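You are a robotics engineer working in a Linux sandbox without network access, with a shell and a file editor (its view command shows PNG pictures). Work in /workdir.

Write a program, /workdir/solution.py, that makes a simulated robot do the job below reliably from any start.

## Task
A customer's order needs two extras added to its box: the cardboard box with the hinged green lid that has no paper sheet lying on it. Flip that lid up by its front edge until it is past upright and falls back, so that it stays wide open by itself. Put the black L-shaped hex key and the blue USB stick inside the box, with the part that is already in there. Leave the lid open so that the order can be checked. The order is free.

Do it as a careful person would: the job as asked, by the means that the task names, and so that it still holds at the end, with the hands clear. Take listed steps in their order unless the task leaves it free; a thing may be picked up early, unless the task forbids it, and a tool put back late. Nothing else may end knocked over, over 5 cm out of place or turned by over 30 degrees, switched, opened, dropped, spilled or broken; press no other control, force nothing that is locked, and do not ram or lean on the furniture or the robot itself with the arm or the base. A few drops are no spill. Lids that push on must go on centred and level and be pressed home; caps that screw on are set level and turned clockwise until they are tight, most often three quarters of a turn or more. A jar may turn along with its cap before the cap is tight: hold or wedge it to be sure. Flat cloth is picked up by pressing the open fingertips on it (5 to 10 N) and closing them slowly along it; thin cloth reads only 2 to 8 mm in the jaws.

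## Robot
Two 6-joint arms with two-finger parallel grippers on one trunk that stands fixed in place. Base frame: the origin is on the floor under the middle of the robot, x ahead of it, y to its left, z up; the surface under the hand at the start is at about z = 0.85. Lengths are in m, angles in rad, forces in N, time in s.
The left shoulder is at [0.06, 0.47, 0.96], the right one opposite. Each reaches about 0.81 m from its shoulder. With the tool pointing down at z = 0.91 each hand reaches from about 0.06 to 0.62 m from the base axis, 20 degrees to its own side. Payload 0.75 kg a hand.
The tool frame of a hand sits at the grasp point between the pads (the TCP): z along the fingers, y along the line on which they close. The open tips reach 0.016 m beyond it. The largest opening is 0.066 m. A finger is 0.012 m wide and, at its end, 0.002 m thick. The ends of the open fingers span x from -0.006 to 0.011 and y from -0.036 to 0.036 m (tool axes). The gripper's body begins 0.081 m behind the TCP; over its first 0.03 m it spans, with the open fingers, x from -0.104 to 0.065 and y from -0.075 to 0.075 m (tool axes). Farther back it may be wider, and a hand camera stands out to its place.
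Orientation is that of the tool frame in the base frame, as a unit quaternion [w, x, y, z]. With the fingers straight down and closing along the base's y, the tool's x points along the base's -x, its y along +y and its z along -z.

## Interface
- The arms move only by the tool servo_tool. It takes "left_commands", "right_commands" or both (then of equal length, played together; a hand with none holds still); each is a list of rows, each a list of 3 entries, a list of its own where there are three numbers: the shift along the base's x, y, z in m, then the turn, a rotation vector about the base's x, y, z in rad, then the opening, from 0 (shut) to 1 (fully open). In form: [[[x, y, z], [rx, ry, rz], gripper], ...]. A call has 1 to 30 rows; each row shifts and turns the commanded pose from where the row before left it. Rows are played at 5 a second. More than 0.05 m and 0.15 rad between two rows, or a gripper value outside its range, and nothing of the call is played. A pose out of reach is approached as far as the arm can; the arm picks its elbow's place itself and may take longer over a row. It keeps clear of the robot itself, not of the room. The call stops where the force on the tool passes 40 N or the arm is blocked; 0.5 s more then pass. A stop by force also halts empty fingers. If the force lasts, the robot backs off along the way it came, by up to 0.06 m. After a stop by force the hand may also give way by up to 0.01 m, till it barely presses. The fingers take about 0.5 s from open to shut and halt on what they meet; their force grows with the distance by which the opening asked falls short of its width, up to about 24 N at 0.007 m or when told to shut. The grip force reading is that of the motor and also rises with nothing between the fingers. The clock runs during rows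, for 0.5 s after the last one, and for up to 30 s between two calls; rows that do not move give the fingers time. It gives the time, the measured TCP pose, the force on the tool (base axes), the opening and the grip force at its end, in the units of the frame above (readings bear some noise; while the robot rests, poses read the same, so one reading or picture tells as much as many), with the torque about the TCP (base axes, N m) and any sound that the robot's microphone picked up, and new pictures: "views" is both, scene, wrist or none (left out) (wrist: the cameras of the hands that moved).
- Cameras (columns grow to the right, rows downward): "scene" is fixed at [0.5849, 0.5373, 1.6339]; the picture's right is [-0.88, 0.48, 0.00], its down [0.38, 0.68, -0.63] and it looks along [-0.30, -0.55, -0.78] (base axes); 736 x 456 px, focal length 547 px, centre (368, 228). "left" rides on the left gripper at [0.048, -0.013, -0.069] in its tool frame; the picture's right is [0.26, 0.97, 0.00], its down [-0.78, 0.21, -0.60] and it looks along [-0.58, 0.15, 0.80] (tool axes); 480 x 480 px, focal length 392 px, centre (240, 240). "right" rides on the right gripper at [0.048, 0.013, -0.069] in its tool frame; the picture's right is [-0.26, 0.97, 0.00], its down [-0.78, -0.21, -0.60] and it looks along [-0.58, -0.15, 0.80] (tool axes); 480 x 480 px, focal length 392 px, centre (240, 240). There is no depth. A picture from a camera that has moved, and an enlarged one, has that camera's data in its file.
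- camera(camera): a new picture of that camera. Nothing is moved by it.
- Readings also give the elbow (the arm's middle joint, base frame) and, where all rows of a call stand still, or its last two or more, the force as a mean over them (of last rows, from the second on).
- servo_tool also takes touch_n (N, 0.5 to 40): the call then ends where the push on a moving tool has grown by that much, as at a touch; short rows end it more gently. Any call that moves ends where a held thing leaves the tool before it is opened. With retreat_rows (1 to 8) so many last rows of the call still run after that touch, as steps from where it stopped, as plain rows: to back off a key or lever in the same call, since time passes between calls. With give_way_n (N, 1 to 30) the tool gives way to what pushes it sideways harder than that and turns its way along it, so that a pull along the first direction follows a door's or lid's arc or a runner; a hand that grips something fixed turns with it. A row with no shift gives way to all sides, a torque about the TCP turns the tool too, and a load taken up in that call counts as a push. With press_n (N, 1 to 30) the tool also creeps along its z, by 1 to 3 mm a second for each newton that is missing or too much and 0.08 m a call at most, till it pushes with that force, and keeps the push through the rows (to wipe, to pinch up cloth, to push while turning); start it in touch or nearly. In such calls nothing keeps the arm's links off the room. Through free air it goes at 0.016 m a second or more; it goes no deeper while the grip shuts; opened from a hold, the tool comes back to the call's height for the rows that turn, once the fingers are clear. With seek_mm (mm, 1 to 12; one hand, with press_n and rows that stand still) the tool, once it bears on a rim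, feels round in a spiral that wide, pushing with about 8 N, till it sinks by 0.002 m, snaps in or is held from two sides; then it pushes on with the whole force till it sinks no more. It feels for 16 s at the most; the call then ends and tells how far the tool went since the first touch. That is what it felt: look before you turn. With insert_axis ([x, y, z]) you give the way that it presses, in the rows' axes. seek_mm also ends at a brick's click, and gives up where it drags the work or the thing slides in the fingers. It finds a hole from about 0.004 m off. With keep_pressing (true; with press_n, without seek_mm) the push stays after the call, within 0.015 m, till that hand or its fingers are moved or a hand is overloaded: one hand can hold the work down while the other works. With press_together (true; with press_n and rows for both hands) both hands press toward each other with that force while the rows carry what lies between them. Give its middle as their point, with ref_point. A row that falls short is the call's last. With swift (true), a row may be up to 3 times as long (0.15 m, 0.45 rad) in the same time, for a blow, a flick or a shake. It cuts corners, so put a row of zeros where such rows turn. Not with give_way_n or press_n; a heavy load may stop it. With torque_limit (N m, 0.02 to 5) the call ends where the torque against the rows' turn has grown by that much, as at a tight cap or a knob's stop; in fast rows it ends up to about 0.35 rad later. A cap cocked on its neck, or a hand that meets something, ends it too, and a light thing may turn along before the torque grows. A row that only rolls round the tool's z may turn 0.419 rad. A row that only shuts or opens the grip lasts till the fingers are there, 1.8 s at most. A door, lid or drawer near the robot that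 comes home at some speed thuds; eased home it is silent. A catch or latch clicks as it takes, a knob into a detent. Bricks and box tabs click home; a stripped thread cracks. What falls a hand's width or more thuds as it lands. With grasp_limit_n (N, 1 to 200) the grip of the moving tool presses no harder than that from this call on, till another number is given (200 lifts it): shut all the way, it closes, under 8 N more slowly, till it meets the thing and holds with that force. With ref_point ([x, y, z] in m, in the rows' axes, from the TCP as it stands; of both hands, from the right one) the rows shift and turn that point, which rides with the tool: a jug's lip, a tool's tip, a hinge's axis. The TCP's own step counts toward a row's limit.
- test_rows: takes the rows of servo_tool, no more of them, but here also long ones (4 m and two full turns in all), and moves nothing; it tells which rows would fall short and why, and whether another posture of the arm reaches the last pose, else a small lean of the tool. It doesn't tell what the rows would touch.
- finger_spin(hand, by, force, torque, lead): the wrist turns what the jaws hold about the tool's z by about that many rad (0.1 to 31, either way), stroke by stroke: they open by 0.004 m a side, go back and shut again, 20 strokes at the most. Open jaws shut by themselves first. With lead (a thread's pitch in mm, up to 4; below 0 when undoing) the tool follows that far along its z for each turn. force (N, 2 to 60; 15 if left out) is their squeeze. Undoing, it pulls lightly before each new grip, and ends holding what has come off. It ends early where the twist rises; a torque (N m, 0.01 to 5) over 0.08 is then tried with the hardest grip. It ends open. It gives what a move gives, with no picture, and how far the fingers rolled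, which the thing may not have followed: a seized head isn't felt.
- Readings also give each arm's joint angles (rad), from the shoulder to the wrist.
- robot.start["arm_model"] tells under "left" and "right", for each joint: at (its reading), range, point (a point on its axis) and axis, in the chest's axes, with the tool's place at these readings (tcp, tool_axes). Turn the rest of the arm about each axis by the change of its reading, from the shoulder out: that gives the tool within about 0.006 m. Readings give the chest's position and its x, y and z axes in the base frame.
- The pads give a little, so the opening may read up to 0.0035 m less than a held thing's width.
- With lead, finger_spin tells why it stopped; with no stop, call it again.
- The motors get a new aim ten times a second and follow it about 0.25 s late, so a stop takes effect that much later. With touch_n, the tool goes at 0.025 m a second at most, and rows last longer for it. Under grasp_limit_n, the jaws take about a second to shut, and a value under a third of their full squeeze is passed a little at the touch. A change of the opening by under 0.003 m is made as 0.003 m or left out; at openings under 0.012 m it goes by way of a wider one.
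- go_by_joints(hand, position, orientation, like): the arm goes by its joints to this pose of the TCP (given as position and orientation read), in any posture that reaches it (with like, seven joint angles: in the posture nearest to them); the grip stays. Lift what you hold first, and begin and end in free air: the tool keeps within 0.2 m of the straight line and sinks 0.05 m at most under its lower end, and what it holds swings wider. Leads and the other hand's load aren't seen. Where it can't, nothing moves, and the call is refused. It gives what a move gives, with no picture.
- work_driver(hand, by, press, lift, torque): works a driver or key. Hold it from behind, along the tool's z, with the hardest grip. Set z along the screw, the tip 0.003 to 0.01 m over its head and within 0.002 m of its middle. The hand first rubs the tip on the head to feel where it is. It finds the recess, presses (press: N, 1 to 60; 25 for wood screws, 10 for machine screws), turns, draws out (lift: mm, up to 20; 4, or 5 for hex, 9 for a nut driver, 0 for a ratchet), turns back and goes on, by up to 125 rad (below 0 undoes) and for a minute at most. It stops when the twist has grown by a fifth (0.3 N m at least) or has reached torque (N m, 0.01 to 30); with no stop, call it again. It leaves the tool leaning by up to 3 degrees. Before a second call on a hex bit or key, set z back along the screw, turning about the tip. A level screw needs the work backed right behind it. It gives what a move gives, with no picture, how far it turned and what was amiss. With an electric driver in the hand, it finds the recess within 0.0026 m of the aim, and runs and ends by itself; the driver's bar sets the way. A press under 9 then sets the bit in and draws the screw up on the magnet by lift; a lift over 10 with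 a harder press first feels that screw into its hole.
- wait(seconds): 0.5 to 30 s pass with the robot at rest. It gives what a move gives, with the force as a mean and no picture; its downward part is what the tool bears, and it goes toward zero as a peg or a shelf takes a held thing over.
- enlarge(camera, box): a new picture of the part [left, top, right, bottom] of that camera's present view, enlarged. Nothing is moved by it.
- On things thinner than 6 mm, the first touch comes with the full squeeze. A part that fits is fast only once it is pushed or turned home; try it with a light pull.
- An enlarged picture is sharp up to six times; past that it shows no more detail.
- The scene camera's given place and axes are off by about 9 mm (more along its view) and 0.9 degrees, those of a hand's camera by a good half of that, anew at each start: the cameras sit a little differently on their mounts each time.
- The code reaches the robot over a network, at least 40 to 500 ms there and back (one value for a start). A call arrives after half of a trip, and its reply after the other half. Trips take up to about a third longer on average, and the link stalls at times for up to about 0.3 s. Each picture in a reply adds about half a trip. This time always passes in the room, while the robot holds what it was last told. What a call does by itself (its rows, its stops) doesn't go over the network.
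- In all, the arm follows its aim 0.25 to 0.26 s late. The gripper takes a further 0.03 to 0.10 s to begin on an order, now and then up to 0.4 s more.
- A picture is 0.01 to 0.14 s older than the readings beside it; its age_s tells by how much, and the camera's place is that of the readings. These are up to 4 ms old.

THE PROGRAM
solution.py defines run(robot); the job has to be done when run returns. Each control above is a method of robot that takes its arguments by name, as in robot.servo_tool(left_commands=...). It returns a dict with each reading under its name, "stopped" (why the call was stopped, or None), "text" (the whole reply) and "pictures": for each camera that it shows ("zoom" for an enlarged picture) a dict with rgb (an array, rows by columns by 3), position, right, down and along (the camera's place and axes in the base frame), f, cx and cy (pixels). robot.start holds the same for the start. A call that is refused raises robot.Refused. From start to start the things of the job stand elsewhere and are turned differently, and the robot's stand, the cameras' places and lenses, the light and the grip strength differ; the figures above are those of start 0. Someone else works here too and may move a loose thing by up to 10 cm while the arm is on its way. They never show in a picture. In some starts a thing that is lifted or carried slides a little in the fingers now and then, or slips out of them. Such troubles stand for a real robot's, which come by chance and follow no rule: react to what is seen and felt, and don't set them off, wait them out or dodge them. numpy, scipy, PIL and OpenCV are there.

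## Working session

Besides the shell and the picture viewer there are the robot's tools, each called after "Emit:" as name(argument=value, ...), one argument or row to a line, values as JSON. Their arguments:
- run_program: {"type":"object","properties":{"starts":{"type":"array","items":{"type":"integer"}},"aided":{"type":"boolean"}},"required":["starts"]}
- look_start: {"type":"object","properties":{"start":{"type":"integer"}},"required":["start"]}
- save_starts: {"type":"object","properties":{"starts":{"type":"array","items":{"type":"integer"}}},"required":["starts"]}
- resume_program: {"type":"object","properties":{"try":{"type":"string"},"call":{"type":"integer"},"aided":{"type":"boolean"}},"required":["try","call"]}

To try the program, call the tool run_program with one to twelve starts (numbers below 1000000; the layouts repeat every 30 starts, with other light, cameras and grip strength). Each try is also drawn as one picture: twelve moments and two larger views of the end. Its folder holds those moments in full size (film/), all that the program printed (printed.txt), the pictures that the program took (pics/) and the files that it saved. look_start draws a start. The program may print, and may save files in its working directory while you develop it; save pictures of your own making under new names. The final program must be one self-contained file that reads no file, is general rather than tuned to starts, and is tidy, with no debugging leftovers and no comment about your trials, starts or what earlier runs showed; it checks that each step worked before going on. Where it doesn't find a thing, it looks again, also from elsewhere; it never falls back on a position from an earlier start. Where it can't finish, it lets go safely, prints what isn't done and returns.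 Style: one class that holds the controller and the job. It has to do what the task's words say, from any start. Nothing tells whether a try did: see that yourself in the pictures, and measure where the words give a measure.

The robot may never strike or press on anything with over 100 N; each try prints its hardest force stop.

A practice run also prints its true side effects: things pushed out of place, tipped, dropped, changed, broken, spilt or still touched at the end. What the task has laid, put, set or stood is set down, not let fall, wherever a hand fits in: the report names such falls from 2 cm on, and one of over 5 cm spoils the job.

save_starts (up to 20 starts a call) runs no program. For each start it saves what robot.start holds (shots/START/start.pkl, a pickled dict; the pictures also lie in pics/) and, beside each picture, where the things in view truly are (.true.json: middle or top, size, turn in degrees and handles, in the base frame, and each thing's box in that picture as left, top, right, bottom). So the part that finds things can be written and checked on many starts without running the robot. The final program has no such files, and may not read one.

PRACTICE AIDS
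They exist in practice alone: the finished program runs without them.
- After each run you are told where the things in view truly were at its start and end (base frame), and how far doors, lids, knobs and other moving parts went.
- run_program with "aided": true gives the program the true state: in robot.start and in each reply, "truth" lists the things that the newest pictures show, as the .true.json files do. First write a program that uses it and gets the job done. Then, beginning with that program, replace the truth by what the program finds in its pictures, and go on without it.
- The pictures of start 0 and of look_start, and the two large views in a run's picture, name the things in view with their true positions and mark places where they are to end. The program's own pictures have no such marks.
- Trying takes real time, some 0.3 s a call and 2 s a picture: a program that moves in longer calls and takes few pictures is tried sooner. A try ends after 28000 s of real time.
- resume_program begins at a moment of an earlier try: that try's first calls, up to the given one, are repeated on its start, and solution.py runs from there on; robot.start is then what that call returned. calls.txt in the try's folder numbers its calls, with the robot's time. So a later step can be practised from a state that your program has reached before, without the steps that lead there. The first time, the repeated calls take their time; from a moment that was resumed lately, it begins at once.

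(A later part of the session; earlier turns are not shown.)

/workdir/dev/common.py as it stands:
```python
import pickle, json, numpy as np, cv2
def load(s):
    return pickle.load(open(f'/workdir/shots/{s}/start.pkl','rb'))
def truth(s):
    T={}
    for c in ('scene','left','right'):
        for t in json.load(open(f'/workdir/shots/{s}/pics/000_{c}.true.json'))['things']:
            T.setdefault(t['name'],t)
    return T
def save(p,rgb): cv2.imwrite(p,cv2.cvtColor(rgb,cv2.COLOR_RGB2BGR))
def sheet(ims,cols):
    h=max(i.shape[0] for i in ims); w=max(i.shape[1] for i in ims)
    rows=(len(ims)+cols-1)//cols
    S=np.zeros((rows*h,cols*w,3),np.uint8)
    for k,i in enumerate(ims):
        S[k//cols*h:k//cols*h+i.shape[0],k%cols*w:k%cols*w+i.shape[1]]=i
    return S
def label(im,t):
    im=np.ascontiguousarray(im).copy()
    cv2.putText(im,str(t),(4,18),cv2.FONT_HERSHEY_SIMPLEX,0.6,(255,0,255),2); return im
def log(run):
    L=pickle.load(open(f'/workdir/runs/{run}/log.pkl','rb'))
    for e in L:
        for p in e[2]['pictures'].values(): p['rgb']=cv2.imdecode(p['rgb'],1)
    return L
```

Emit:
run_program(
  starts=[112,113,114,115,116,117,118,119,120,121,122,123],
)

```text
start 112: the program ran to its end; ended at 166 s after 106 calls; force stops 0; side effects: none; picture: runs/033_start112/film.png
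truly, at the start (base frame, m): large stock box lid middle [0.356, 0.1, 0.91], turned to -0.0 degrees (shut 0.0, open 165.0); hex key middle [0.338, 0.298, 0.852], turned -129.0 degrees; usb stick middle [0.312, -0.05, 0.854], turned -55.0 degrees; lid middle [0.54, -0.46, 1.06], turned -70.0 degrees; large stock box middle [0.36, 0.1, 0.88], turned -90.0 degrees; water bottle middle [0.54, -0.46, 0.956], turned -70.0 degrees; kitchen scale tare button middle [0.527, 0.071, 0.869], slid to -0.0 (shut 0.0, open 0.002); pen middle [0.59, 0.27, 0.855], turned -10.0 degrees; index card middle [0.53, -0.32, 0.851], turned -85.0 degrees; demo flyer middle [0.385, 0.52, 0.85], its own corners [[0.3, 0.423, 0.85], [0.448, 0.408, 0.85], [0.47, 0.617, 0.85], [0.322, 0.632, 0.85]], 100% lying open; kitchen scale middle [0.61, 0.13, 0.859], turned -87.0 degrees; rubber stamp middle [0.53, -0.04, 0.889], turned -82.0 degrees
truly, at the end (base frame, m): large stock box lid middle [0.481, 0.094, 0.928], turned to 165.0 degrees (shut 0.0, open 165.0); hex key middle [0.375, 0.114, 0.89], turned -88.0 degrees; large stock box top [0.369, 0.095, 0.852], turned -90.0 degrees; usb stick middle [0.341, 0.079, 0.892], turned -90.0 degrees; demo flyer middle [0.385, 0.52, 0.85], its own corners [[0.3, 0.423, 0.85], [0.448, 0.408, 0.85], [0.47, 0.617, 0.85], [0.322, 0.632, 0.85]], 100% lying open; lid middle [0.54, -0.46, 1.06], turned -70.0 degrees; index card middle [0.53, -0.32, 0.851], turned -85.0 degrees; rubber stamp middle [0.53, -0.04, 0.889], turned -82.0 degrees; ink pad middle [0.59, -0.14, 0.858], turned -94.0 degrees; water bottle middle [0.54, -0.46, 0.956], turned -70.0 degrees; large guide block middle [0.37, 0.095, 0.87], turned -88.0 degrees; large stock box middle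 [0.369, 0.095, 0.88], turned -90.0 degrees; grey laptop right key middle [0.625, 0.423, 0.873], slid to -0.0 (shut 0.0, open 0.002); pen middle [0.59, 0.27, 0.855], turned -10.0 degrees; grey laptop down key middle [0.625, 0.441, 0.873], slid to -0.0 (shut 0.0, open 0.002); grey laptop left key middle [0.624, 0.477, 0.873], slid to -0.0 (shut 0.0, open 0.002)
truly, parts that move: large stock box lid turns from 0 (shut) to 165 (open) degrees: -0 at the start, -0 to 165 on the way, 165 at the end; kitchen scale tare button slides from 0 (shut) to 2 (open) mm: -0 at the start, -0 to -0 on the way, -0 at the end; grey laptop right key slides from 0 (shut) to 2 (open) mm: -0 at the start, -0 to -0 on the way, -0 at the end; grey laptop down key slides from 0 (shut) to 2 (open) mm: -0 at the start, -0 to -0 on the way, -0 at the end; grey laptop end key slides from 0 (shut) to 2 (open) mm: -0 at the start, -0 to -0 on the way, -0 at the end; grey laptop left key slides from 0 (shut) to 2 (open) mm: -0 at the start, -0 to -0 on the way, -0 at the end; grey laptop shift key slides from 0 (shut) to 2 (open) mm: -0 at the start, -0 to -0 on the way, -0 at the end; grey laptop pgdn key slides from 0 (shut) to 2 (open) mm: -0 at the start, -0 to -0 on the way, -0 at the end

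start 113: the program ran to its end; ended at 163 s after 107 calls; force stops 0; side effects: none; picture: runs/033_start113/film.png
truly, at the start (base frame, m): large stock box lid middle [0.306, 0.05, 0.91], turned to -0.0 degrees (shut 0.0, open 165.0); hex key middle [0.372, 0.218, 0.852], turned 10.0 degrees; usb stick middle [0.342, -0.128, 0.854], turned 153.0 degrees; large stock box middle [0.31, 0.05, 0.88], turned -90.0 degrees; rubber stamp middle [0.48, -0.09, 0.889], turned -82.0 degrees; kitchen scale tare button middle [0.477, 0.02, 0.869], slid to -0.0 (shut 0.0, open 0.002); pen middle [0.54, 0.22, 0.855], turned -10.0 degrees; ink pad middle [0.54, -0.19, 0.858], turned -94.0 degrees; demo flyer middle [0.335, 0.47, 0.85], its own corners [[0.251, 0.373, 0.85], [0.398, 0.358, 0.85], [0.42, 0.567, 0.85], [0.272, 0.582, 0.85]], 100% lying open; kitchen scale middle [0.56, 0.08, 0.859], turned -87.0 degrees; grey laptop right key middle [0.575, 0.373, 0.873], slid to -0.0 (shut 0.0, open 0.002); grey laptop down key middle [0.575, 0.391, 0.873], slid to -0.0 (shut 0.0, open 0.002); grey laptop end key middle [0.593, 0.373, 0.873], slid to -0.0 (shut 0.0, open 0.002); grey laptop up key middle [0.574, 0.409, 0.873], slid to -0.0 (shut 0.0, open 0.002); grey laptop left key middle [0.574, 0.426, 0.873], slid to -0.0 (shut 0.0, open 0.002); grey laptop pgdn key middle [0.61, 0.373, 0.873], slid to -0.0 (shut 0.0, open 0.002)
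truly, at the end (base frame, m): large stock box lid middle [0.436, 0.044, 0.928], turned to 165.0 degrees (shut 0.0, open 165.0); hex key middle [0.343, 0.039, 0.89], turned 88.0 degrees; large stock box top [0.324, 0.051, 0.852], turned -93.0 degrees; usb stick middle [0.293, 0.042, 0.892], turned -95.0 degrees; demo flyer middle [0.335, 0.47, 0.85], its own corners [[0.251, 0.373, 0.85], [0.398, 0.358, 0.85], [0.42, 0.567, 0.85], [0.272, 0.582, 0.85]], 100% lying open; lid middle [0.49, -0.51, 1.06], turned -70.0 degrees; index card middle [0.48, -0.37, 0.851], turned -85.0 degrees; rubber stamp middle [0.48, -0.09, 0.889], turned -82.0 degrees; ink pad middle [0.54, -0.19, 0.858], turned -94.0 degrees; water bottle middle [0.49, -0.51, 0.956], turned -70.0 degrees; pen middle [0.54, 0.22, 0.855], turned -10.0 degrees; large guide block middle [0.324, 0.051, 0.87], turned -91.0 degrees; large stock box middle [0.324, 0.051, 0.88], turned -93.0 degrees; grey laptop shift key middle [0.592, 0.407, 0.873], slid to -0.0 (shut 0.0, open 0.002); grey laptop space key middle [0.573, 0.522, 0.873], slid to -0.0 (shut 0.0, open 0.002); grey laptop enter key middle [0.61, 0.402, 0.873], slid to -0.0 (shut 0.0, open 0.002)
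truly, parts that move: large stock box lid turns from 0 (shut) to 165 (open) degrees: -0 at the start, -0 to 165 on the way, 165 at the end; kitchen scale tare button slides from 0 (shut) to 2 (open) mm: -0 at the start, -0 to -0 on the way, -0 at the end; grey laptop right key slides from 0 (shut) to 2 (open) mm: -0 at the start, -0 to -0 on the way, -0 at the end; grey laptop down key slides from 0 (shut) to 2 (open) mm: -0 at the start, -0 to -0 on the way, -0 at the end; grey laptop end key slides from 0 (shut) to 2 (open) mm: -0 at the start, -0 to -0 on the way, -0 at the end; grey laptop up key slides from 0 (shut) to 2 (open) mm: -0 at the start, -0 to -0 on the way, -0 at the end; grey laptop left key slides from 0 (shut) to 2 (open) mm: -0 at the start, -0 to -0 on the way, -0 at the end; grey laptop pgdn key slides from 0 (shut) to 2 (open) mm: -0 at the start, -0 to -0 on the way, -0 at the end

start 114: the program ran to its end; ended at 125 s after 90 calls; force stops 0; side effects: none; picture: runs/033_start114/film.png
truly, at the start (base frame, m): large stock box lid middle [0.356, 0.0, 0.91], turned to -0.0 degrees (shut 0.0, open 165.0); hex key middle [0.41, 0.17, 0.852], turned -74.0 degrees; usb stick middle [0.368, -0.244, 0.854], turned -173.0 degrees; large stock box middle [0.36, 0.0, 0.88], turned -90.0 degrees; rubber stamp middle [0.53, -0.14, 0.889], turned -82.0 degrees; kitchen scale tare button middle [0.527, -0.03, 0.869], slid to -0.0 (shut 0.0, open 0.002); ink pad middle [0.59, -0.24, 0.858], turned -94.0 degrees; pen middle [0.59, 0.17, 0.855], turned -10.0 degrees; index card middle [0.53, -0.42, 0.851], turned -85.0 degrees; kitchen scale middle [0.61, 0.03, 0.859], turned -87.0 degrees; demo flyer middle [0.385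, 0.42, 0.85], its own corners [[0.3, 0.323, 0.85], [0.448, 0.308, 0.85], [0.47, 0.517, 0.85], [0.322, 0.532, 0.85]], 100% lying open; lid middle [0.54, -0.56, 1.06], turned -70.0 degrees
truly, at the end (base frame, m): large stock box lid middle [0.483, -0.005, 0.931], turned to 162.4 degrees (shut 0.0, open 165.0); hex key middle [0.389, 0.002, 0.889], turned -94.0 degrees; large stock box top [0.371, 0.001, 0.852], turned -93.0 degrees; usb stick middle [0.354, -0.013, 0.892], turned -93.0 degrees; demo flyer middle [0.385, 0.42, 0.85], its own corners [[0.3, 0.323, 0.85], [0.448, 0.308, 0.85], [0.47, 0.517, 0.85], [0.322, 0.532, 0.85]], 100% lying open; index card middle [0.53, -0.42, 0.851], turned -85.0 degrees; lid middle [0.54, -0.56, 1.06], turned -70.0 degrees; rubber stamp middle [0.53, -0.14, 0.889], turned -82.0 degrees; ink pad middle [0.59, -0.24, 0.858], turned -94.0 degrees; water bottle middle [0.54, -0.56, 0.956], turned -70.0 degrees; grey laptop right key middle [0.625, 0.323, 0.873], slid to -0.0 (shut 0.0, open 0.002); large guide block middle [0.371, 0.001, 0.87], turned -91.0 degrees; large stock box middle [0.371, 0.001, 0.88], turned -93.0 degrees; pen middle [0.59, 0.17, 0.855], turned -10.0 degrees; grey laptop end key middle [0.643, 0.323, 0.873], slid to -0.0 (shut 0.0, open 0.002); grey laptop shift key middle [0.642, 0.357, 0.873], slid to -0.0 (shut 0.0, open 0.002)
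truly, parts that move: large stock box lid turns from 0 (shut) to 165 (open) degrees: -0 at the start, -0 to 162.4 on the way, 162.4 at the end; kitchen scale tare button slides from 0 (shut) to 2 (open) mm: -0 at the start, -0 to -0 on the way, -0 at the end; grey laptop up key slides from 0 (shut) to 2 (open) mm: -0 at the start, -0 to -0 on the way, -0 at the end; grey laptop down key slides from 0 (shut) to 2 (open) mm: -0 at the start, -0 to -0 on the way, -0 at the end; grey laptop right key slides from 0 (shut) to 2 (open) mm: -0 at the start, -0 to -0 on the way, -0 at the end; grey laptop shift key slides from 0 (shut) to 2 (open) mm: -0 at the start, -0 to -0 on the way, -0 at the end; grey laptop end key slides from 0 (shut) to 2 (open) mm: -0 at the start, -0 to -0 on the way, -0 at the end; grey laptop pgdn key slides from 0 (shut) to 2 (open) mm: -0 at the start, -0 to -0 on the way, -0 at the end

start 115: the program ran to its end; ended at 161 s after 109 calls; force stops 0; side effects: none; picture: runs/033_start115/film.png
truly, at the start (base frame, m): large stock box lid middle [0.356, 0.05, 0.91], turned to -0.0 degrees (shut 0.0, open 165.0); hex key middle [0.339, 0.294, 0.852], turned -171.0 degrees; usb stick middle [0.443, -0.075, 0.854], turned 34.0 degrees; large stock box middle [0.36, 0.05, 0.88], turned -90.0 degrees; rubber stamp middle [0.53, -0.09, 0.889], turned -82.0 degrees; kitchen scale tare button middle [0.527, 0.021, 0.869], slid to -0.0 (shut 0.0, open 0.002); pen middle [0.59, 0.22, 0.855], turned -10.0 degrees; demo flyer middle [0.385, 0.47, 0.85], its own corners [[0.3, 0.373, 0.85], [0.448, 0.358, 0.85], [0.47, 0.567, 0.85], [0.322, 0.582, 0.85]], 100% lying open; ink pad middle [0.59, -0.19, 0.858], turned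 -94.0 degrees; kitchen scale middle [0.61, 0.08, 0.859], turned -87.0 degrees; grey laptop right key middle [0.625, 0.373, 0.873], slid to -0.0 (shut 0.0, open 0.002); grey laptop down key middle [0.625, 0.391, 0.873], slid to -0.0 (shut 0.0, open 0.002)
truly, at the end (base frame, m): large stock box lid middle [0.48, 0.05, 0.928], turned to 165.0 degrees (shut 0.0, open 165.0); hex key middle [0.383, 0.065, 0.89], turned -90.0 degrees; large stock box top [0.368, 0.049, 0.852], turned -90.0 degrees; usb stick middle [0.35, 0.049, 0.892], turned 89.0 degrees; demo flyer middle [0.385, 0.47, 0.85], its own corners [[0.3, 0.373, 0.85], [0.448, 0.358, 0.85], [0.47, 0.567, 0.85], [0.322, 0.582, 0.85]], 100% lying open; lid middle [0.54, -0.51, 1.06], turned -70.0 degrees; index card middle [0.53, -0.37, 0.851], turned -85.0 degrees; rubber stamp middle [0.53, -0.09, 0.889], turned -82.0 degrees; ink pad middle [0.59, -0.19, 0.858], turned -94.0 degrees; water bottle middle [0.54, -0.51, 0.956], turned -70.0 degrees; large stock box middle [0.368, 0.049, 0.88], turned -90.0 degrees; large guide block middle [0.369, 0.049, 0.87], turned -87.0 degrees; grey laptop right key middle [0.625, 0.373, 0.873], slid to -0.0 (shut 0.0, open 0.002); grey laptop down key middle [0.625, 0.391, 0.873], slid to -0.0 (shut 0.0, open 0.002); pen middle [0.59, 0.22, 0.855], turned -10.0 degrees; grey laptop end key middle [0.642, 0.373, 0.873], slid to -0.0 (shut 0.0, open 0.002)
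truly, parts that move: large stock box lid turns from 0 (shut) to 165 (open) degrees: -0 at the start, -0 to 165 on the way, 165 at the end; kitchen scale tare button slides from 0 (shut) to 2 (open) mm: -0 at the start, -0 to -0 on the way, -0 at the end; grey laptop right key slides from 0 (shut) to 2 (open) mm: -0 at the start, -0 to -0 on the way, -0 at the end; grey laptop down key slides from 0 (shut) to 2 (open) mm: -0 at the start, -0 to -0 on the way, -0 at the end; grey laptop up key slides from 0 (shut) to 2 (open) mm: -0 at the start, -0 to -0 on the way, -0 at the end; grey laptop left key slides from 0 (shut) to 2 (open) mm: -0 at the start, -0 to -0 on the way, -0 at the end; grey laptop ctrl key slides from 0 (shut) to 2 (open) mm: -0 at the start, -0 to -0 on the way, -0 at the end; grey laptop alt key slides from 0 (shut) to 2 (open) mm: -0 at the start, -0 to -0 on the way, -0 at the end

start 116: the program ran to its end; ended at 125 s after 90 calls; force stops 0; side effects: none; picture: runs/033_start116/film.png
truly, at the start (base frame, m): large stock box lid middle [0.356, 0.0, 0.91], turned to -0.0 degrees (shut 0.0, open 165.0); hex key middle [0.423, 0.252, 0.852], turned -6.0 degrees; usb stick middle [0.341, -0.322, 0.854], turned 63.0 degrees; large stock box middle [0.36, 0.0, 0.88], turned -90.0 degrees; rubber stamp middle [0.53, -0.14, 0.889], turned -82.0 degrees; kitchen scale tare button middle [0.527, -0.029, 0.869], slid to -0.0 (shut 0.0, open 0.002); ink pad middle [0.59, -0.24, 0.858], turned -94.0 degrees; pen middle [0.59, 0.17, 0.855], turned -10.0 degrees; demo flyer middle [0.385, 0.42, 0.85], its own corners [[0.3, 0.323, 0.85], [0.448, 0.308, 0.85], [0.47, 0.517, 0.85], [0.322, 0.532, 0.85]], 100% lying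 open
truly, at the end (base frame, m): large stock box lid middle [0.483, -0.006, 0.928], turned to 165.0 degrees (shut 0.0, open 165.0); hex key middle [0.384, 0.004, 0.889], turned -90.0 degrees; large stock box top [0.37, -0.002, 0.852], turned -92.0 degrees; usb stick middle [0.348, -0.003, 0.892], turned 88.0 degrees; demo flyer middle [0.385, 0.42, 0.85], its own corners [[0.3, 0.323, 0.85], [0.448, 0.308, 0.85], [0.47, 0.517, 0.85], [0.322, 0.532, 0.85]], 100% lying open; index card middle [0.53, -0.42, 0.851], turned -85.0 degrees; rubber stamp middle [0.53, -0.14, 0.889], turned -82.0 degrees; ink pad middle [0.59, -0.24, 0.858], turned -94.0 degrees; water bottle middle [0.54, -0.56, 0.956], turned -70.0 degrees; large guide block middle [0.37, -0.002, 0.87], turned -90.0 degrees; large stock box middle [0.37, -0.002, 0.88], turned -92.0 degrees; grey laptop right key middle [0.625, 0.323, 0.873], slid to -0.0 (shut 0.0, open 0.002); grey laptop down key middle [0.625, 0.341, 0.873], slid to -0.0 (shut 0.0, open 0.002); grey laptop up key middle [0.624, 0.359, 0.873], slid to -0.0 (shut 0.0, open 0.002); grey laptop left key middle [0.624, 0.377, 0.873], slid to -0.0 (shut 0.0, open 0.002); pen middle [0.59, 0.17, 0.855], turned -10.0 degrees
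truly, parts that move: large stock box lid turns from 0 (shut) to 165 (open) degrees: -0 at the start, -0 to 165 on the way, 165 at the end; kitchen scale tare button slides from 0 (shut) to 2 (open) mm: -0 at the start, -0 to -0 on the way, -0 at the end; grey laptop ctrl key slides from 0 (shut) to 2 (open) mm: -0 at the start, -0 to -0 on the way, -0 at the end; grey laptop alt key slides from 0 (shut) to 2 (open) mm: -0 at the start, -0 to -0 on the way, -0 at the end; grey laptop left key slides from 0 (shut) to 2 (open) mm: -0 at the start, -0 to -0 on the way, -0 at the end; grey laptop up key slides from 0 (shut) to 2 (open) mm: -0 at the start, -0 to -0 on the way, -0 at the end; grey laptop down key slides from 0 (shut) to 2 (open) mm: -0 at the start, -0 to -0 on the way, -0 at the end; grey laptop space key slides from 0 (shut) to 2 (open) mm: -0 at the start, -0 to -0 on the way, -0 at the end

start 117: the program ran to its end; ended at 125 s after 89 calls; force stops 0; side effects: none; picture: runs/033_start117/film.png
truly, at the start (base frame, m): large stock box lid middle [0.356, 0.05, 0.91], turned to -0.0 degrees (shut 0.0, open 165.0); hex key middle [0.339, 0.249, 0.852], turned -120.0 degrees; usb stick middle [0.433, -0.19, 0.854], turned 39.0 degrees; large stock box middle [0.36, 0.05, 0.88], turned -90.0 degrees; rubber stamp middle [0.53, -0.09, 0.889], turned -82.0 degrees; kitchen scale tare button middle [0.527, 0.02, 0.869], slid to -0.0 (shut 0.0, open 0.002); ink pad middle [0.59, -0.19, 0.858], turned -94.0 degrees; pen middle [0.59, 0.22, 0.855], turned -10.0 degrees; kitchen scale middle [0.61, 0.08, 0.859], turned -87.0 degrees; demo flyer middle [0.385, 0.47, 0.85], its own corners [[0.301, 0.373, 0.85], [0.448,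 0.358, 0.85], [0.47, 0.567, 0.85], [0.322, 0.582, 0.85]], 100% lying open
truly, at the end (base frame, m): large stock box lid middle [0.483, 0.05, 0.928], turned to 165.0 degrees (shut 0.0, open 165.0); hex key middle [0.393, 0.054, 0.889], turned -92.0 degrees; usb stick middle [0.342, 0.03, 0.892], turned -88.0 degrees; demo flyer middle [0.385, 0.47, 0.85], its own corners [[0.301, 0.373, 0.85], [0.448, 0.358, 0.85], [0.47, 0.567, 0.85], [0.322, 0.582, 0.85]], 100% lying open; lid middle [0.54, -0.51, 1.06], turned -70.0 degrees; index card middle [0.53, -0.37, 0.851], turned -85.0 degrees; rubber stamp middle [0.53, -0.09, 0.889], turned -82.0 degrees; ink pad middle [0.59, -0.19, 0.858], turned -94.0 degrees; water bottle middle [0.54, -0.51, 0.956], turned -70.0 degrees; grey laptop right key middle [0.625, 0.373, 0.873], slid to -0.0 (shut 0.0, open 0.002); pen middle [0.59, 0.22, 0.855], turned -10.0 degrees; large stock box middle [0.37, 0.048, 0.88], turned -89.0 degrees; large guide block middle [0.371, 0.049, 0.87], turned -87.0 degrees; grey laptop end key middle [0.643, 0.373, 0.873], slid to -0.0 (shut 0.0, open 0.002); grey laptop shift key middle [0.642, 0.407, 0.873], slid to -0.0 (shut 0.0, open 0.002); grey laptop pgdn key middle [0.66, 0.373, 0.873], slid to -0.0 (shut 0.0, open 0.002)
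truly, parts that move: large stock box lid turns from 0 (shut) to 165 (open) degrees: -0 at the start, -0 to 165 on the way, 165 at the end; kitchen scale tare button slides from 0 (shut) to 2 (open) mm: -0 at the start, -0 to -0 on the way, -0 at the end; grey laptop up key slides from 0 (shut) to 2 (open) mm: -0 at the start, -0 to -0 on the way, -0 at the end; grey laptop down key slides from 0 (shut) to 2 (open) mm: -0 at the start, -0 to -0 on the way, -0 at the end; grey laptop left key slides from 0 (shut) to 2 (open) mm: -0 at the start, -0 to -0 on the way, -0 at the end; grey laptop right key slides from 0 (shut) to 2 (open) mm: -0 at the start, -0 to -0 on the way, -0 at the end; grey laptop ctrl key slides from 0 (shut) to 2 (open) mm: -0 at the start, -0 to -0 on the way, -0 at the end; grey laptop alt key slides from 0 (shut) to 2 (open) mm: -0 at the start, -0 to -0 on the way, -0 at the end

start 118: the program ran to its end; ended at 138 s after 83 calls; force stops 0; side effects: none; picture: runs/033_start118/film.png
truly, at the start (base frame, m): large stock box lid middle [0.356, 0.1, 0.91], turned to -0.0 degrees (shut 0.0, open 165.0); hex key middle [0.343, 0.269, 0.852], turned 148.0 degrees; usb stick middle [0.334, -0.032, 0.854], turned 20.0 degrees; lid middle [0.54, -0.46, 1.06], turned -70.0 degrees; large stock box middle [0.36, 0.1, 0.88], turned -90.0 degrees; water bottle middle [0.54, -0.46, 0.956], turned -70.0 degrees; kitchen scale tare button middle [0.527, 0.071, 0.869], slid to -0.0 (shut 0.0, open 0.002); pen middle [0.59, 0.27, 0.855], turned -10.0 degrees; index card middle [0.53, -0.32, 0.851], turned -85.0 degrees; rubber stamp middle [0.53, -0.04, 0.889], turned -82.0 degrees; kitchen scale middle [0.61, 0.13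, 0.859], turned -87.0 degrees; demo flyer middle [0.385, 0.52, 0.85], its own corners [[0.3, 0.423, 0.85], [0.448, 0.408, 0.85], [0.47, 0.617, 0.85], [0.322, 0.632, 0.85]], 100% lying open
truly, at the end (base frame, m): large stock box lid middle [0.487, 0.097, 0.929], turned to 165.0 degrees (shut 0.0, open 165.0); hex key middle [0.396, 0.083, 0.89], turned 90.0 degrees; large stock box top [0.374, 0.098, 0.852], turned -90.0 degrees; usb stick middle [0.347, 0.078, 0.892], turned -89.0 degrees; demo flyer middle [0.385, 0.52, 0.85], its own corners [[0.3, 0.423, 0.85], [0.448, 0.408, 0.85], [0.47, 0.617, 0.85], [0.322, 0.632, 0.85]], 100% lying open; lid middle [0.54, -0.46, 1.06], turned -70.0 degrees; index card middle [0.53, -0.32, 0.851], turned -85.0 degrees; rubber stamp middle [0.53, -0.04, 0.889], turned -82.0 degrees; ink pad middle [0.59, -0.14, 0.858], turned -94.0 degrees; water bottle middle [0.54, -0.46, 0.956], turned -70.0 degrees; grey laptop right key middle [0.625, 0.423, 0.873], slid to -0.0 (shut 0.0, open 0.002); pen middle [0.59, 0.27, 0.855], turned -10.0 degrees; grey laptop end key middle [0.642, 0.423, 0.873], slid to -0.0 (shut 0.0, open 0.002); large guide block middle [0.373, 0.098, 0.87], turned -88.0 degrees; large stock box middle [0.374, 0.098, 0.88], turned -90.0 degrees; grey laptop shift key middle [0.642, 0.457, 0.873], slid to -0.0 (shut 0.0, open 0.002)
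truly, parts that move: large stock box lid turns from 0 (shut) to 165 (open) degrees: -0 at the start, -0 to 165 on the way, 165 at the end; kitchen scale tare button slides from 0 (shut) to 2 (open) mm: -0 at the start, -0 to -0 on the way, -0 at the end; grey laptop right key slides from 0 (shut) to 2 (open) mm: -0 at the start, -0 to -0 on the way, -0 at the end; grey laptop down key slides from 0 (shut) to 2 (open) mm: -0 at the start, -0 to -0 on the way, -0 at the end; grey laptop up key slides from 0 (shut) to 2 (open) mm: -0 at the start, -0 to -0 on the way, -0 at the end; grey laptop shift key slides from 0 (shut) to 2 (open) mm: -0 at the start, -0 to -0 on the way, -0 at the end; grey laptop end key slides from 0 (shut) to 2 (open) mm: -0 at the start, -0 to -0 on the way, -0 at the end; grey laptop pgdn key slides from 0 (shut) to 2 (open) mm: -0 at the start, -0 to -0 on the way, -0 at the end

start 119: the program ran to its end; ended at 114 s after 84 calls; force stops 0; side effects: none; picture: runs/033_start119/film.png
truly, at the start (base frame, m): large stock box lid middle [0.356, 0.05, 0.91], turned to -0.0 degrees (shut 0.0, open 165.0); hex key middle [0.432, 0.264, 0.852], turned 97.0 degrees; usb stick middle [0.348, -0.185, 0.854], turned -125.0 degrees; large stock box middle [0.36, 0.05, 0.88], turned -90.0 degrees; rubber stamp middle [0.53, -0.09, 0.889], turned -82.0 degrees; kitchen scale tare button middle [0.527, 0.021, 0.869], slid to -0.0 (shut 0.0, open 0.002); pen middle [0.59, 0.22, 0.855], turned -10.0 degrees; demo flyer middle [0.385, 0.47, 0.85], its own corners [[0.3, 0.373, 0.85], [0.448, 0.358, 0.85], [0.47, 0.567, 0.85], [0.322, 0.582, 0.85]], 100% lying open; kitchen scale middle [0.61, 0.08, 0.859], turned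 -87.0 degrees; ink pad middle [0.59, -0.19, 0.858], turned -94.0 degrees; grey laptop right key middle [0.625, 0.373, 0.873], slid to -0.0 (shut 0.0, open 0.002)
truly, at the end (base frame, m): large stock box lid middle [0.483, 0.048, 0.929], turned to 164.1 degrees (shut 0.0, open 165.0); hex key middle [0.388, 0.032, 0.89], turned 91.0 degrees; usb stick middle [0.35, 0.032, 0.892], turned -90.0 degrees; demo flyer middle [0.385, 0.47, 0.85], its own corners [[0.3, 0.373, 0.85], [0.448, 0.358, 0.85], [0.47, 0.567, 0.85], [0.322, 0.582, 0.85]], 100% lying open; lid middle [0.54, -0.51, 1.06], turned -70.0 degrees; index card middle [0.53, -0.37, 0.851], turned -85.0 degrees; rubber stamp middle [0.53, -0.09, 0.889], turned -82.0 degrees; ink pad middle [0.59, -0.19, 0.858], turned -94.0 degrees; water bottle middle [0.54, -0.51, 0.956], turned -70.0 degrees; pen middle [0.59, 0.22, 0.855], turned -10.0 degrees; large guide block middle [0.371, 0.047, 0.87], turned -88.0 degrees; large stock box middle [0.371, 0.047, 0.88], turned -90.0 degrees; grey laptop shift key middle [0.642, 0.407, 0.873], slid to -0.0 (shut 0.0, open 0.002); grey laptop enter key middle [0.66, 0.402, 0.873], slid to -0.0 (shut 0.0, open 0.002); grey laptop space key middle [0.623, 0.522, 0.873], slid to -0.0 (shut 0.0, open 0.002); grey laptop middle [0.641, 0.489, 0.862], turned 1.0 degrees
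truly, parts that move: large stock box lid turns from 0 (shut) to 165 (open) degrees: -0 at the start, -0 to 164.1 on the way, 164.1 at the end; kitchen scale tare button slides from 0 (shut) to 2 (open) mm: -0 at the start, -0 to -0 on the way, -0 at the end; grey laptop right key slides from 0 (shut) to 2 (open) mm: -0 at the start, -0 to -0 on the way, -0 at the end; grey laptop up key slides from 0 (shut) to 2 (open) mm: -0 at the start, -0 to -0 on the way, -0 at the end; grey laptop down key slides from 0 (shut) to 2 (open) mm: -0 at the start, -0 to -0 on the way, -0 at the end; grey laptop left key slides from 0 (shut) to 2 (open) mm: -0 at the start, -0 to -0 on the way, -0 at the end; grey laptop shift key slides from 0 (shut) to 2 (open) mm: -0 at the start, -0 to -0 on the way, -0 at the end; grey laptop pgdn key slides from 0 (shut) to 2 (open) mm: -0 at the start, -0 to -0 on the way, -0 at the end

start 120: the program ran to its end; ended at 128 s after 87 calls; force stops 0; side effects: none; picture: runs/033_start120/film.png
truly, at the start (base frame, m): large stock box lid middle [0.356, 0.1, 0.91], turned to -0.0 degrees (shut 0.0, open 165.0); hex key middle [0.373, 0.324, 0.852], turned 160.0 degrees; usb stick middle [0.463, -0.057, 0.854], turned -12.0 degrees; lid middle [0.54, -0.46, 1.06], turned -70.0 degrees; demo flyer middle [0.385, 0.52, 0.85], its own corners [[0.3, 0.423, 0.85], [0.448, 0.408, 0.85], [0.47, 0.617, 0.85], [0.322, 0.632, 0.85]], 100% lying open; water bottle middle [0.54, -0.46, 0.956], turned -70.0 degrees; large stock box middle [0.36, 0.1, 0.88], turned -90.0 degrees; pen middle [0.59, 0.27, 0.855], turned -10.0 degrees; grey laptop right key middle [0.625, 0.423, 0.873], slid to -0.0 (shut 0.0, open 0.002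); grey laptop down key middle [0.625, 0.441, 0.873], slid to -0.0 (shut 0.0, open 0.002); grey laptop up key middle [0.624, 0.459, 0.873], slid to -0.0 (shut 0.0, open 0.002); grey laptop end key middle [0.642, 0.423, 0.873], slid to -0.0 (shut 0.0, open 0.002); grey laptop left key middle [0.624, 0.477, 0.873], slid to -0.0 (shut 0.0, open 0.002); grey laptop ctrl key middle [0.624, 0.494, 0.873], slid to -0.0 (shut 0.0, open 0.002); grey laptop shift key middle [0.642, 0.457, 0.873], slid to -0.0 (shut 0.0, open 0.002); grey laptop pgdn key middle [0.66, 0.423, 0.873], slid to -0.0 (shut 0.0, open 0.002)
truly, at the end (base frame, m): large stock box lid middle [0.48, 0.098, 0.928], turned to 165.0 degrees (shut 0.0, open 165.0); hex key middle [0.383, 0.083, 0.89], turned 88.0 degrees; usb stick middle [0.341, 0.099, 0.892], turned 94.0 degrees; demo flyer middle [0.385, 0.52, 0.85], its own corners [[0.3, 0.423, 0.85], [0.448, 0.408, 0.85], [0.47, 0.617, 0.85], [0.322, 0.632, 0.85]], 100% lying open; index card middle [0.53, -0.32, 0.851], turned -85.0 degrees; rubber stamp middle [0.53, -0.04, 0.889], turned -82.0 degrees; ink pad middle [0.59, -0.14, 0.858], turned -94.0 degrees; water bottle middle [0.54, -0.46, 0.956], turned -70.0 degrees; grey laptop right key middle [0.625, 0.423, 0.873], slid to -0.0 (shut 0.0, open 0.002); large stock box middle [0.368, 0.098, 0.88], turned -90.0 degrees; large guide block middle [0.37, 0.098, 0.87], turned -88.0 degrees; pen middle [0.59, 0.27, 0.855], turned -10.0 degrees; grey laptop end key middle [0.642, 0.423, 0.873], slid to -0.0 (shut 0.0, open 0.002); grey laptop shift key middle [0.642, 0.457, 0.873], slid to -0.0 (shut 0.0, open 0.002); grey laptop pgdn key middle [0.66, 0.423, 0.873], slid to -0.0 (shut 0.0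, open 0.002); grey laptop enter key middle [0.66, 0.452, 0.873], slid to -0.0 (shut 0.0, open 0.002)
truly, parts that move: large stock box lid turns from 0 (shut) to 165 (open) degrees: -0 at the start, -0 to 165 on the way, 165 at the end; grey laptop right key slides from 0 (shut) to 2 (open) mm: -0 at the start, -0 to -0 on the way, -0 at the end; grey laptop down key slides from 0 (shut) to 2 (open) mm: -0 at the start, -0 to -0 on the way, -0 at the end; grey laptop up key slides from 0 (shut) to 2 (open) mm: -0 at the start, -0 to -0 on the way, -0 at the end; grey laptop end key slides from 0 (shut) to 2 (open) mm: -0 at the start, -0 to -0 on the way, -0 at the end; grey laptop left key slides from 0 (shut) to 2 (open) mm: -0 at the start, -0 to -0 on the way, -0 at the end; grey laptop ctrl key slides from 0 (shut) to 2 (open) mm: -0 at the start, -0 to -0 on the way, -0 at the end; grey laptop shift key slides from 0 (shut) to 2 (open) mm: -0 at the start, -0 to -0 on the way, -0 at the end

start 121: the program ran to its end; ended at 146 s after 87 calls; force stops 0; side effects: none; picture: runs/033_start121/film.png
truly, at the start (base frame, m): large stock box lid middle [0.356, 0.05, 0.91], turned to -0.0 degrees (shut 0.0, open 165.0); hex key middle [0.423, 0.312, 0.852], turned 24.0 degrees; usb stick middle [0.342, -0.282, 0.854], turned 43.0 degrees; large stock box middle [0.36, 0.05, 0.88], turned -90.0 degrees; rubber stamp middle [0.53, -0.09, 0.889], turned -82.0 degrees; kitchen scale tare button middle [0.527, 0.021, 0.869], slid to -0.0 (shut 0.0, open 0.002); ink pad middle [0.59, -0.19, 0.858], turned -94.0 degrees; pen middle [0.59, 0.22, 0.855], turned -10.0 degrees
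truly, at the end (base frame, m): large stock box lid middle [0.48, 0.047, 0.929], turned to 165.0 degrees (shut 0.0, open 165.0); hex key middle [0.376, 0.041, 0.89], turned 89.0 degrees; large stock box top [0.367, 0.049, 0.852], turned -91.0 degrees; usb stick middle [0.344, 0.033, 0.892], turned -89.0 degrees; demo flyer middle [0.385, 0.47, 0.85], its own corners [[0.3, 0.373, 0.85], [0.448, 0.358, 0.85], [0.47, 0.567, 0.85], [0.322, 0.582, 0.85]], 100% lying open; index card middle [0.53, -0.37, 0.851], turned -85.0 degrees; rubber stamp middle [0.53, -0.09, 0.889], turned -82.0 degrees; ink pad middle [0.59, -0.19, 0.858], turned -94.0 degrees; water bottle middle [0.54, -0.51, 0.956], turned -70.0 degrees; large stock box middle [0.367, 0.049, 0.88], turned -91.0 degrees; large guide block middle [0.366, 0.05, 0.87], turned -89.0 degrees; grey laptop right key middle [0.625, 0.373, 0.873], slid to -0.0 (shut 0.0, open 0.002); grey laptop down key middle [0.625, 0.391, 0.873], slid to -0.0 (shut 0.0, open 0.002); grey laptop up key middle [0.624, 0.409, 0.873], slid to -0.0 (shut 0.0, open 0.002); grey laptop left key middle [0.624, 0.427, 0.873], slid to -0.0 (shut 0.0, open 0.002); grey laptop ctrl key middle [0.624, 0.444, 0.873], slid to -0.0 (shut 0.0, open 0.002)
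truly, parts that move: large stock box lid turns from 0 (shut) to 165 (open) degrees: -0 at the start, -0 to 165 on the way, 165 at the end; kitchen scale tare button slides from 0 (shut) to 2 (open) mm: -0 at the start, -0 to -0 on the way, -0 at the end; grey laptop up key slides from 0 (shut) to 2 (open) mm: -0 at the start, -0 to -0 on the way, -0 at the end; grey laptop down key slides from 0 (shut) to 2 (open) mm: -0 at the start, -0 to -0 on the way, -0 at the end; grey laptop left key slides from 0 (shut) to 2 (open) mm: -0 at the start, -0 to -0 on the way, -0 at the end; grey laptop right key slides from 0 (shut) to 2 (open) mm: -0 at the start, -0 to -0 on the way, -0 at the end; grey laptop ctrl key slides from 0 (shut) to 2 (open) mm: -0 at the start, -0 to -0 on the way, -0 at the end; grey laptop alt key slides from 0 (shut) to 2 (open) mm: -0 at the start, -0 to -0 on the way, -0 at the end

start 122: the program ran to its end; ended at 143 s after 85 calls; force stops 0; side effects: none; picture: runs/033_start122/film.png
truly, at the start (base frame, m): large stock box lid middle [0.306, 0.05, 0.91], turned to -0.0 degrees (shut 0.0, open 165.0); hex key middle [0.35, 0.205, 0.852], turned 14.0 degrees; usb stick middle [0.273, -0.176, 0.854], turned -82.0 degrees; large stock box middle [0.31, 0.05, 0.88], turned -90.0 degrees; rubber stamp middle [0.48, -0.09, 0.889], turned -82.0 degrees; kitchen scale tare button middle [0.477, 0.021, 0.869], slid to -0.0 (shut 0.0, open 0.002); pen middle [0.54, 0.22, 0.855], turned -10.0 degrees; ink pad middle [0.54, -0.19, 0.858], turned -94.0 degrees; demo flyer middle [0.335, 0.47, 0.85], its own corners [[0.25, 0.373, 0.85], [0.398, 0.358, 0.85], [0.42, 0.567, 0.85], [0.272, 0.582, 0.85]], 100% lying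 open; kitchen scale middle [0.56, 0.08, 0.859], turned -87.0 degrees; grey laptop right key middle [0.575, 0.373, 0.873], slid to -0.0 (shut 0.0, open 0.002); grey laptop down key middle [0.575, 0.391, 0.873], slid to -0.0 (shut 0.0, open 0.002); grey laptop end key middle [0.592, 0.373, 0.873], slid to -0.0 (shut 0.0, open 0.002); grey laptop up key middle [0.574, 0.409, 0.873], slid to -0.0 (shut 0.0, open 0.002); grey laptop left key middle [0.574, 0.427, 0.873], slid to -0.0 (shut 0.0, open 0.002); grey laptop pgdn key middle [0.61, 0.373, 0.873], slid to -0.0 (shut 0.0, open 0.002)
truly, at the end (base frame, m): large stock box lid middle [0.433, 0.045, 0.928], turned to 165.0 degrees (shut 0.0, open 165.0); hex key middle [0.33, 0.033, 0.89], turned 88.0 degrees; large stock box top [0.321, 0.05, 0.852], turned -92.0 degrees; usb stick middle [0.297, 0.032, 0.892], turned -92.0 degrees; demo flyer middle [0.335, 0.47, 0.85], its own corners [[0.25, 0.373, 0.85], [0.398, 0.358, 0.85], [0.42, 0.567, 0.85], [0.272, 0.582, 0.85]], 100% lying open; lid middle [0.49, -0.51, 1.06], turned -70.0 degrees; index card middle [0.48, -0.37, 0.851], turned -85.0 degrees; rubber stamp middle [0.48, -0.09, 0.889], turned -82.0 degrees; ink pad middle [0.54, -0.19, 0.858], turned -94.0 degrees; water bottle middle [0.49, -0.51, 0.956], turned -70.0 degrees; large guide block middle [0.321, 0.05, 0.87], turned -90.0 degrees; large stock box middle [0.321, 0.05, 0.88], turned -92.0 degrees; pen middle [0.54, 0.22, 0.855], turned -10.0 degrees; grey laptop shift key middle [0.592, 0.407, 0.873], slid to -0.0 (shut 0.0, open 0.002); grey laptop space key middle [0.573, 0.522, 0.873], slid to -0.0 (shut 0.0, open 0.002); grey laptop enter key middle [0.61, 0.402, 0.873], slid to -0.0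 (shut 0.0, open 0.002)
truly, parts that move: large stock box lid turns from 0 (shut) to 165 (open) degrees: -0 at the start, -0 to 165 on the way, 165 at the end; kitchen scale tare button slides from 0 (shut) to 2 (open) mm: -0 at the start, -0 to -0 on the way, -0 at the end; grey laptop right key slides from 0 (shut) to 2 (open) mm: -0 at the start, -0 to -0 on the way, -0 at the end; grey laptop down key slides from 0 (shut) to 2 (open) mm: -0 at the start, -0 to -0 on the way, -0 at the end; grey laptop end key slides from 0 (shut) to 2 (open) mm: -0 at the start, -0 to -0 on the way, -0 at the end; grey laptop up key slides from 0 (shut) to 2 (open) mm: -0 at the start, -0 to -0 on the way, -0 at the end; grey laptop left key slides from 0 (shut) to 2 (open) mm: -0 at the start, -0 to -0 on the way, -0 at the end; grey laptop pgdn key slides from 0 (shut) to 2 (open) mm: -0 at the start, -0 to -0 on the way, -0 at the end

start 123: the program ran to its end; ended at 182 s after 127 calls; force stops 0; side effects: none; picture: runs/033_start123/film.png
truly, at the start (base frame, m): large stock box lid middle [0.356, 0.05, 0.91], turned to -0.0 degrees (shut 0.0, open 165.0); hex key middle [0.35, 0.249, 0.852], turned 103.0 degrees; usb stick middle [0.345, -0.117, 0.854], turned -44.0 degrees; large stock box middle [0.36, 0.05, 0.88], turned -90.0 degrees; rubber stamp middle [0.53, -0.09, 0.889], turned -82.0 degrees; kitchen scale tare button middle [0.527, 0.02, 0.869], slid to -0.0 (shut 0.0, open 0.002); pen middle [0.59, 0.22, 0.855], turned -10.0 degrees; demo flyer middle [0.385, 0.47, 0.85], its own corners [[0.301, 0.373, 0.85], [0.448, 0.358, 0.85], [0.47, 0.567, 0.85], [0.322, 0.582, 0.85]], 100% lying open; ink pad middle [0.59, -0.19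, 0.858], turned -94.0 degrees; kitchen scale middle [0.61, 0.08, 0.859], turned -87.0 degrees; grey laptop right key middle [0.625, 0.373, 0.873], slid to -0.0 (shut 0.0, open 0.002)
truly, at the end (base frame, m): large stock box lid middle [0.48, 0.05, 0.932], turned to 161.8 degrees (shut 0.0, open 165.0); hex key middle [0.383, 0.023, 0.89], turned 90.0 degrees; usb stick middle [0.344, 0.032, 0.892], turned -88.0 degrees; demo flyer middle [0.385, 0.47, 0.85], its own corners [[0.301, 0.373, 0.85], [0.448, 0.358, 0.85], [0.47, 0.567, 0.85], [0.322, 0.582, 0.85]], 100% lying open; index card middle [0.53, -0.37, 0.851], turned -85.0 degrees; rubber stamp middle [0.53, -0.09, 0.889], turned -82.0 degrees; ink pad middle [0.59, -0.19, 0.858], turned -94.0 degrees; water bottle middle [0.54, -0.51, 0.956], turned -70.0 degrees; large guide block middle [0.368, 0.047, 0.87], turned -87.0 degrees; large stock box middle [0.368, 0.047, 0.88], turned -89.0 degrees; grey laptop right key middle [0.625, 0.373, 0.873], slid to -0.0 (shut 0.0, open 0.002); pen middle [0.59, 0.22, 0.855], turned -10.0 degrees; grey laptop end key middle [0.643, 0.373, 0.873], slid to -0.0 (shut 0.0, open 0.002); grey laptop shift key middle [0.642, 0.407, 0.873], slid to -0.0 (shut 0.0, open 0.002); grey laptop enter key middle [0.66, 0.402, 0.873], slid to -0.0 (shut 0.0, open 0.002); grey laptop space key middle [0.623, 0.522, 0.873], slid to -0.0 (shut 0.0, open 0.002)
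truly, parts that move: large stock box lid turns from 0 (shut) to 165 (open) degrees: -0 at the start, -0 to 161.8 on the way, 161.8 at the end; kitchen scale tare button slides from 0 (shut) to 2 (open) mm: -0 at the start, -0 to -0 on the way, -0 at the end; grey laptop right key slides from 0 (shut) to 2 (open) mm: -0 at the start, -0 to -0 on the way, -0 at the end; grey laptop up key slides from 0 (shut) to 2 (open) mm: -0 at the start, -0 to -0 on the way, -0 at the end; grey laptop down key slides from 0 (shut) to 2 (open) mm: -0 at the start, -0 to -0 on the way, -0 at the end; grey laptop left key slides from 0 (shut) to 2 (open) mm: -0 at the start, -0 to -0 on the way, -0 at the end; grey laptop shift key slides from 0 (shut) to 2 (open) mm: -0 at the start, -0 to -0 on the way, -0 at the end; grey laptop end key slides from 0 (shut) to 2 (open) mm: -0 at the start, -0 to -0 on the way, -0 at the end
```

```bash
cd /workdir; cat runs/033*/printed.txt | head; ls runs/033_start123 runs/033_start123/film; head -5 runs/033_start123/calls.txt; grep -ihE "stop|left the|thud" runs/033*/calls.txt | head; for s in 112 113 114 115 123; do echo $s $(ls runs/033_start$s/pics/*.png | xargs -n1 basename | sed 's/.png//; s/_left/l/; s/_right/r/; s/_scene/s/' | tr '\n' ' '); done
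python - <<'P'
import sys,glob; sys.path.insert(0,'dev')
from common import *
ims=[]
for s in range(112,124):
    f=sorted(glob.glob(f'runs/033_start{s}/pics/*.png'))[-1]
    ims.append(label(cv2.resize(cv2.imread(f)[...,::-1],(300,300),interpolation=cv2.INTER_AREA),s))
save('v/end33.png',sheet(ims,4))
P
```

```text
runs/033_start123:
calls.txt
film
film.png
pics
printed.txt
solution.py

runs/033_start123/film:
00_0s.png
01_11s.png
02_27s.png
03_44s.png
04_54s.png
05_73s.png
06_85s.png
07_102s.png
08_121s.png
09_141s.png
10_158s.png
11_182s.png
1 0.1 s camera
2 0.5 s camera
3 2.6 s servo_tool
4 5.1 s servo_tool
5 5.3 s camera
112 000l 000r 000s 001l 002r 005s 007l 010l 012l 027l 029s 031l 032r 035l 037l 040s 043l 045l 048l 050l 053l 055l 059l 061l 073r 088l 090s 092r 093l 095r 099r 101r 113l 124r
113 000l 000r 000s 001l 002r 005s 007l 009l 012l 026l 028l 031l 033l 047l 049s 051l 052r 055l 058l 083l 085s 087r 089r 091r 094r 095l 097r 101r 115l 126r
114 000l 000r 000s 001l 002r 005s 007l 011l 014l 029l 032s 034l 035r 037l 042l 057r 070l 073s 075r 076l 079r 082r 094l 106r
115 000l 000r 000s 001l 002r 006s 008l 011l 014l 030l 033s 035l 036r 039l 042l 056r 070l 072s 074l 075r 078l 080l 082s 084l 086l 089l 090r 092r 096r 097l 099r 104r 107r 119l 130r
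123 000l 000r 000s 001l 002r 006s 008l 011l 014l 030l 033s 035l 036r 039l 042l 059l 060r 063l 066l 082l 083r 086l 089l 102r 115l 117s 119r 120l 123r 129r 140l 152r
```

View /workdir/v/end33.png

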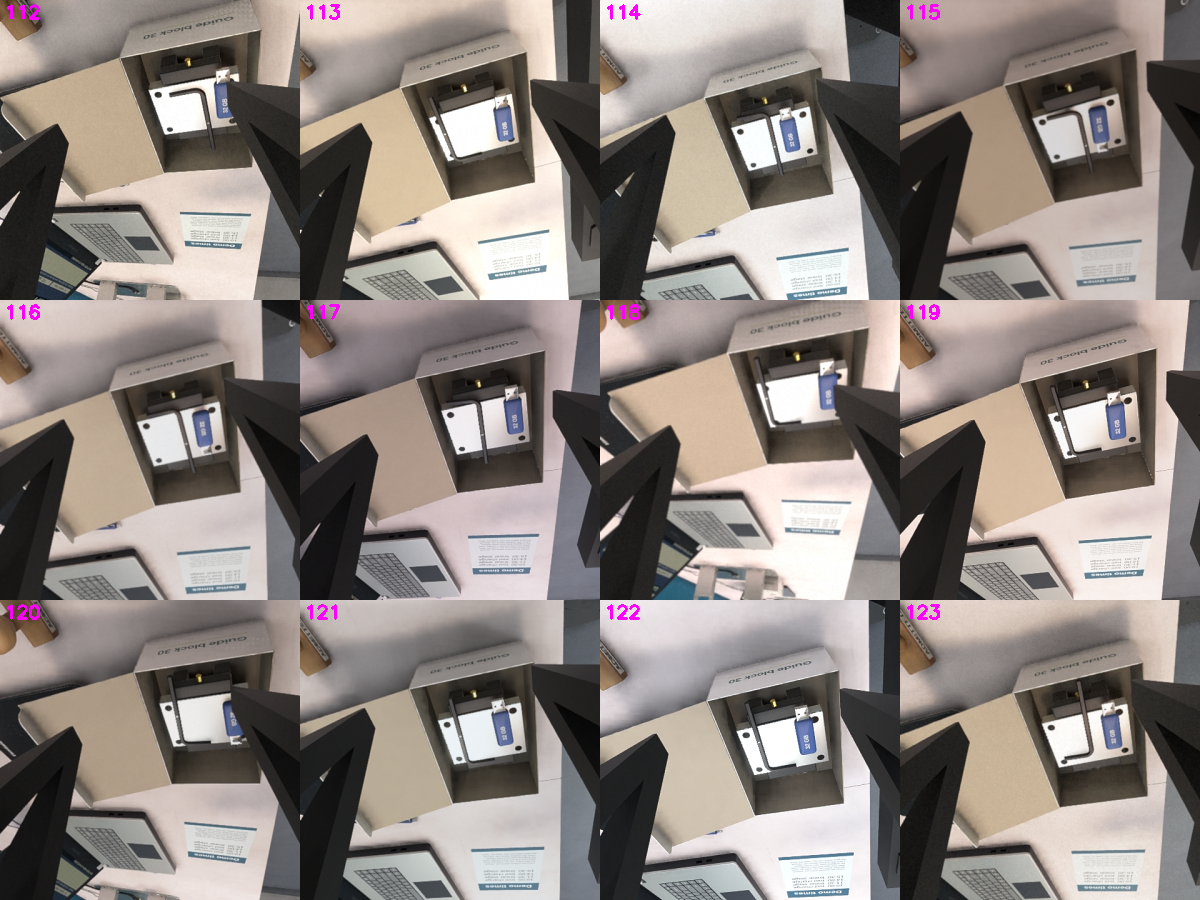

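```bash
cd /workdir; python - <<'P'
import sys,glob; sys.path.insert(0,'dev')
from common import *
ims=[]
for s,ns in ((123,(39,42,59,63,66,82,86,89)),(113,(12,26,28,47)),(112,(35,37,43,48,50,53,55,59)),(115,(74,78,84,99))):
    for n in ns:
        f=glob.glob(f'runs/033_start{s}/pics/{n:03d}_*.png')[0]
        ims.append(label(cv2.resize(cv2.imread(f)[...,::-1],(240,240),interpolation=cv2.INTER_AREA),f'{s}:{n}'))
save('v/rep33.png',sheet(ims,6))
P
sed -n 30,80p runs/033_start123/calls.txt | awk '{printf "%s:%s%s ",$1,$2,substr($4,1,1)}'
```

```text
30:49.2s 31:49.3c 32:51.1s 33:52.8s 34:53.0c 35:54.5s 36:55.6s 37:57.5s 38:59.3s 39:61.0s 40:62.3s 41:63.3s 42:64.5s 43:66.0s 44:67.5s 45:68.7s 46:69.8s 47:70.9s 48:71.0c 49:71.5c 50:73.1s 51:73.3c 52:75.6s 53:77.3s 54:77.4c 55:78.8s 56:79.9s 57:81.7s 58:83.6s 59:85.3s 60:86.6s 61:87.7s 62:89.1s 63:90.7s 64:92.0s 65:93.0s 66:94.1s 67:94.3c 68:94.9c 69:96.4s 70:96.6c 71:98.8s 72:100.5s 73:100.7c 74:102.0s 75:103.1s 76:104.9s 77:106.8s 78:108.5s 79:109.7s 80:110.8s 
```

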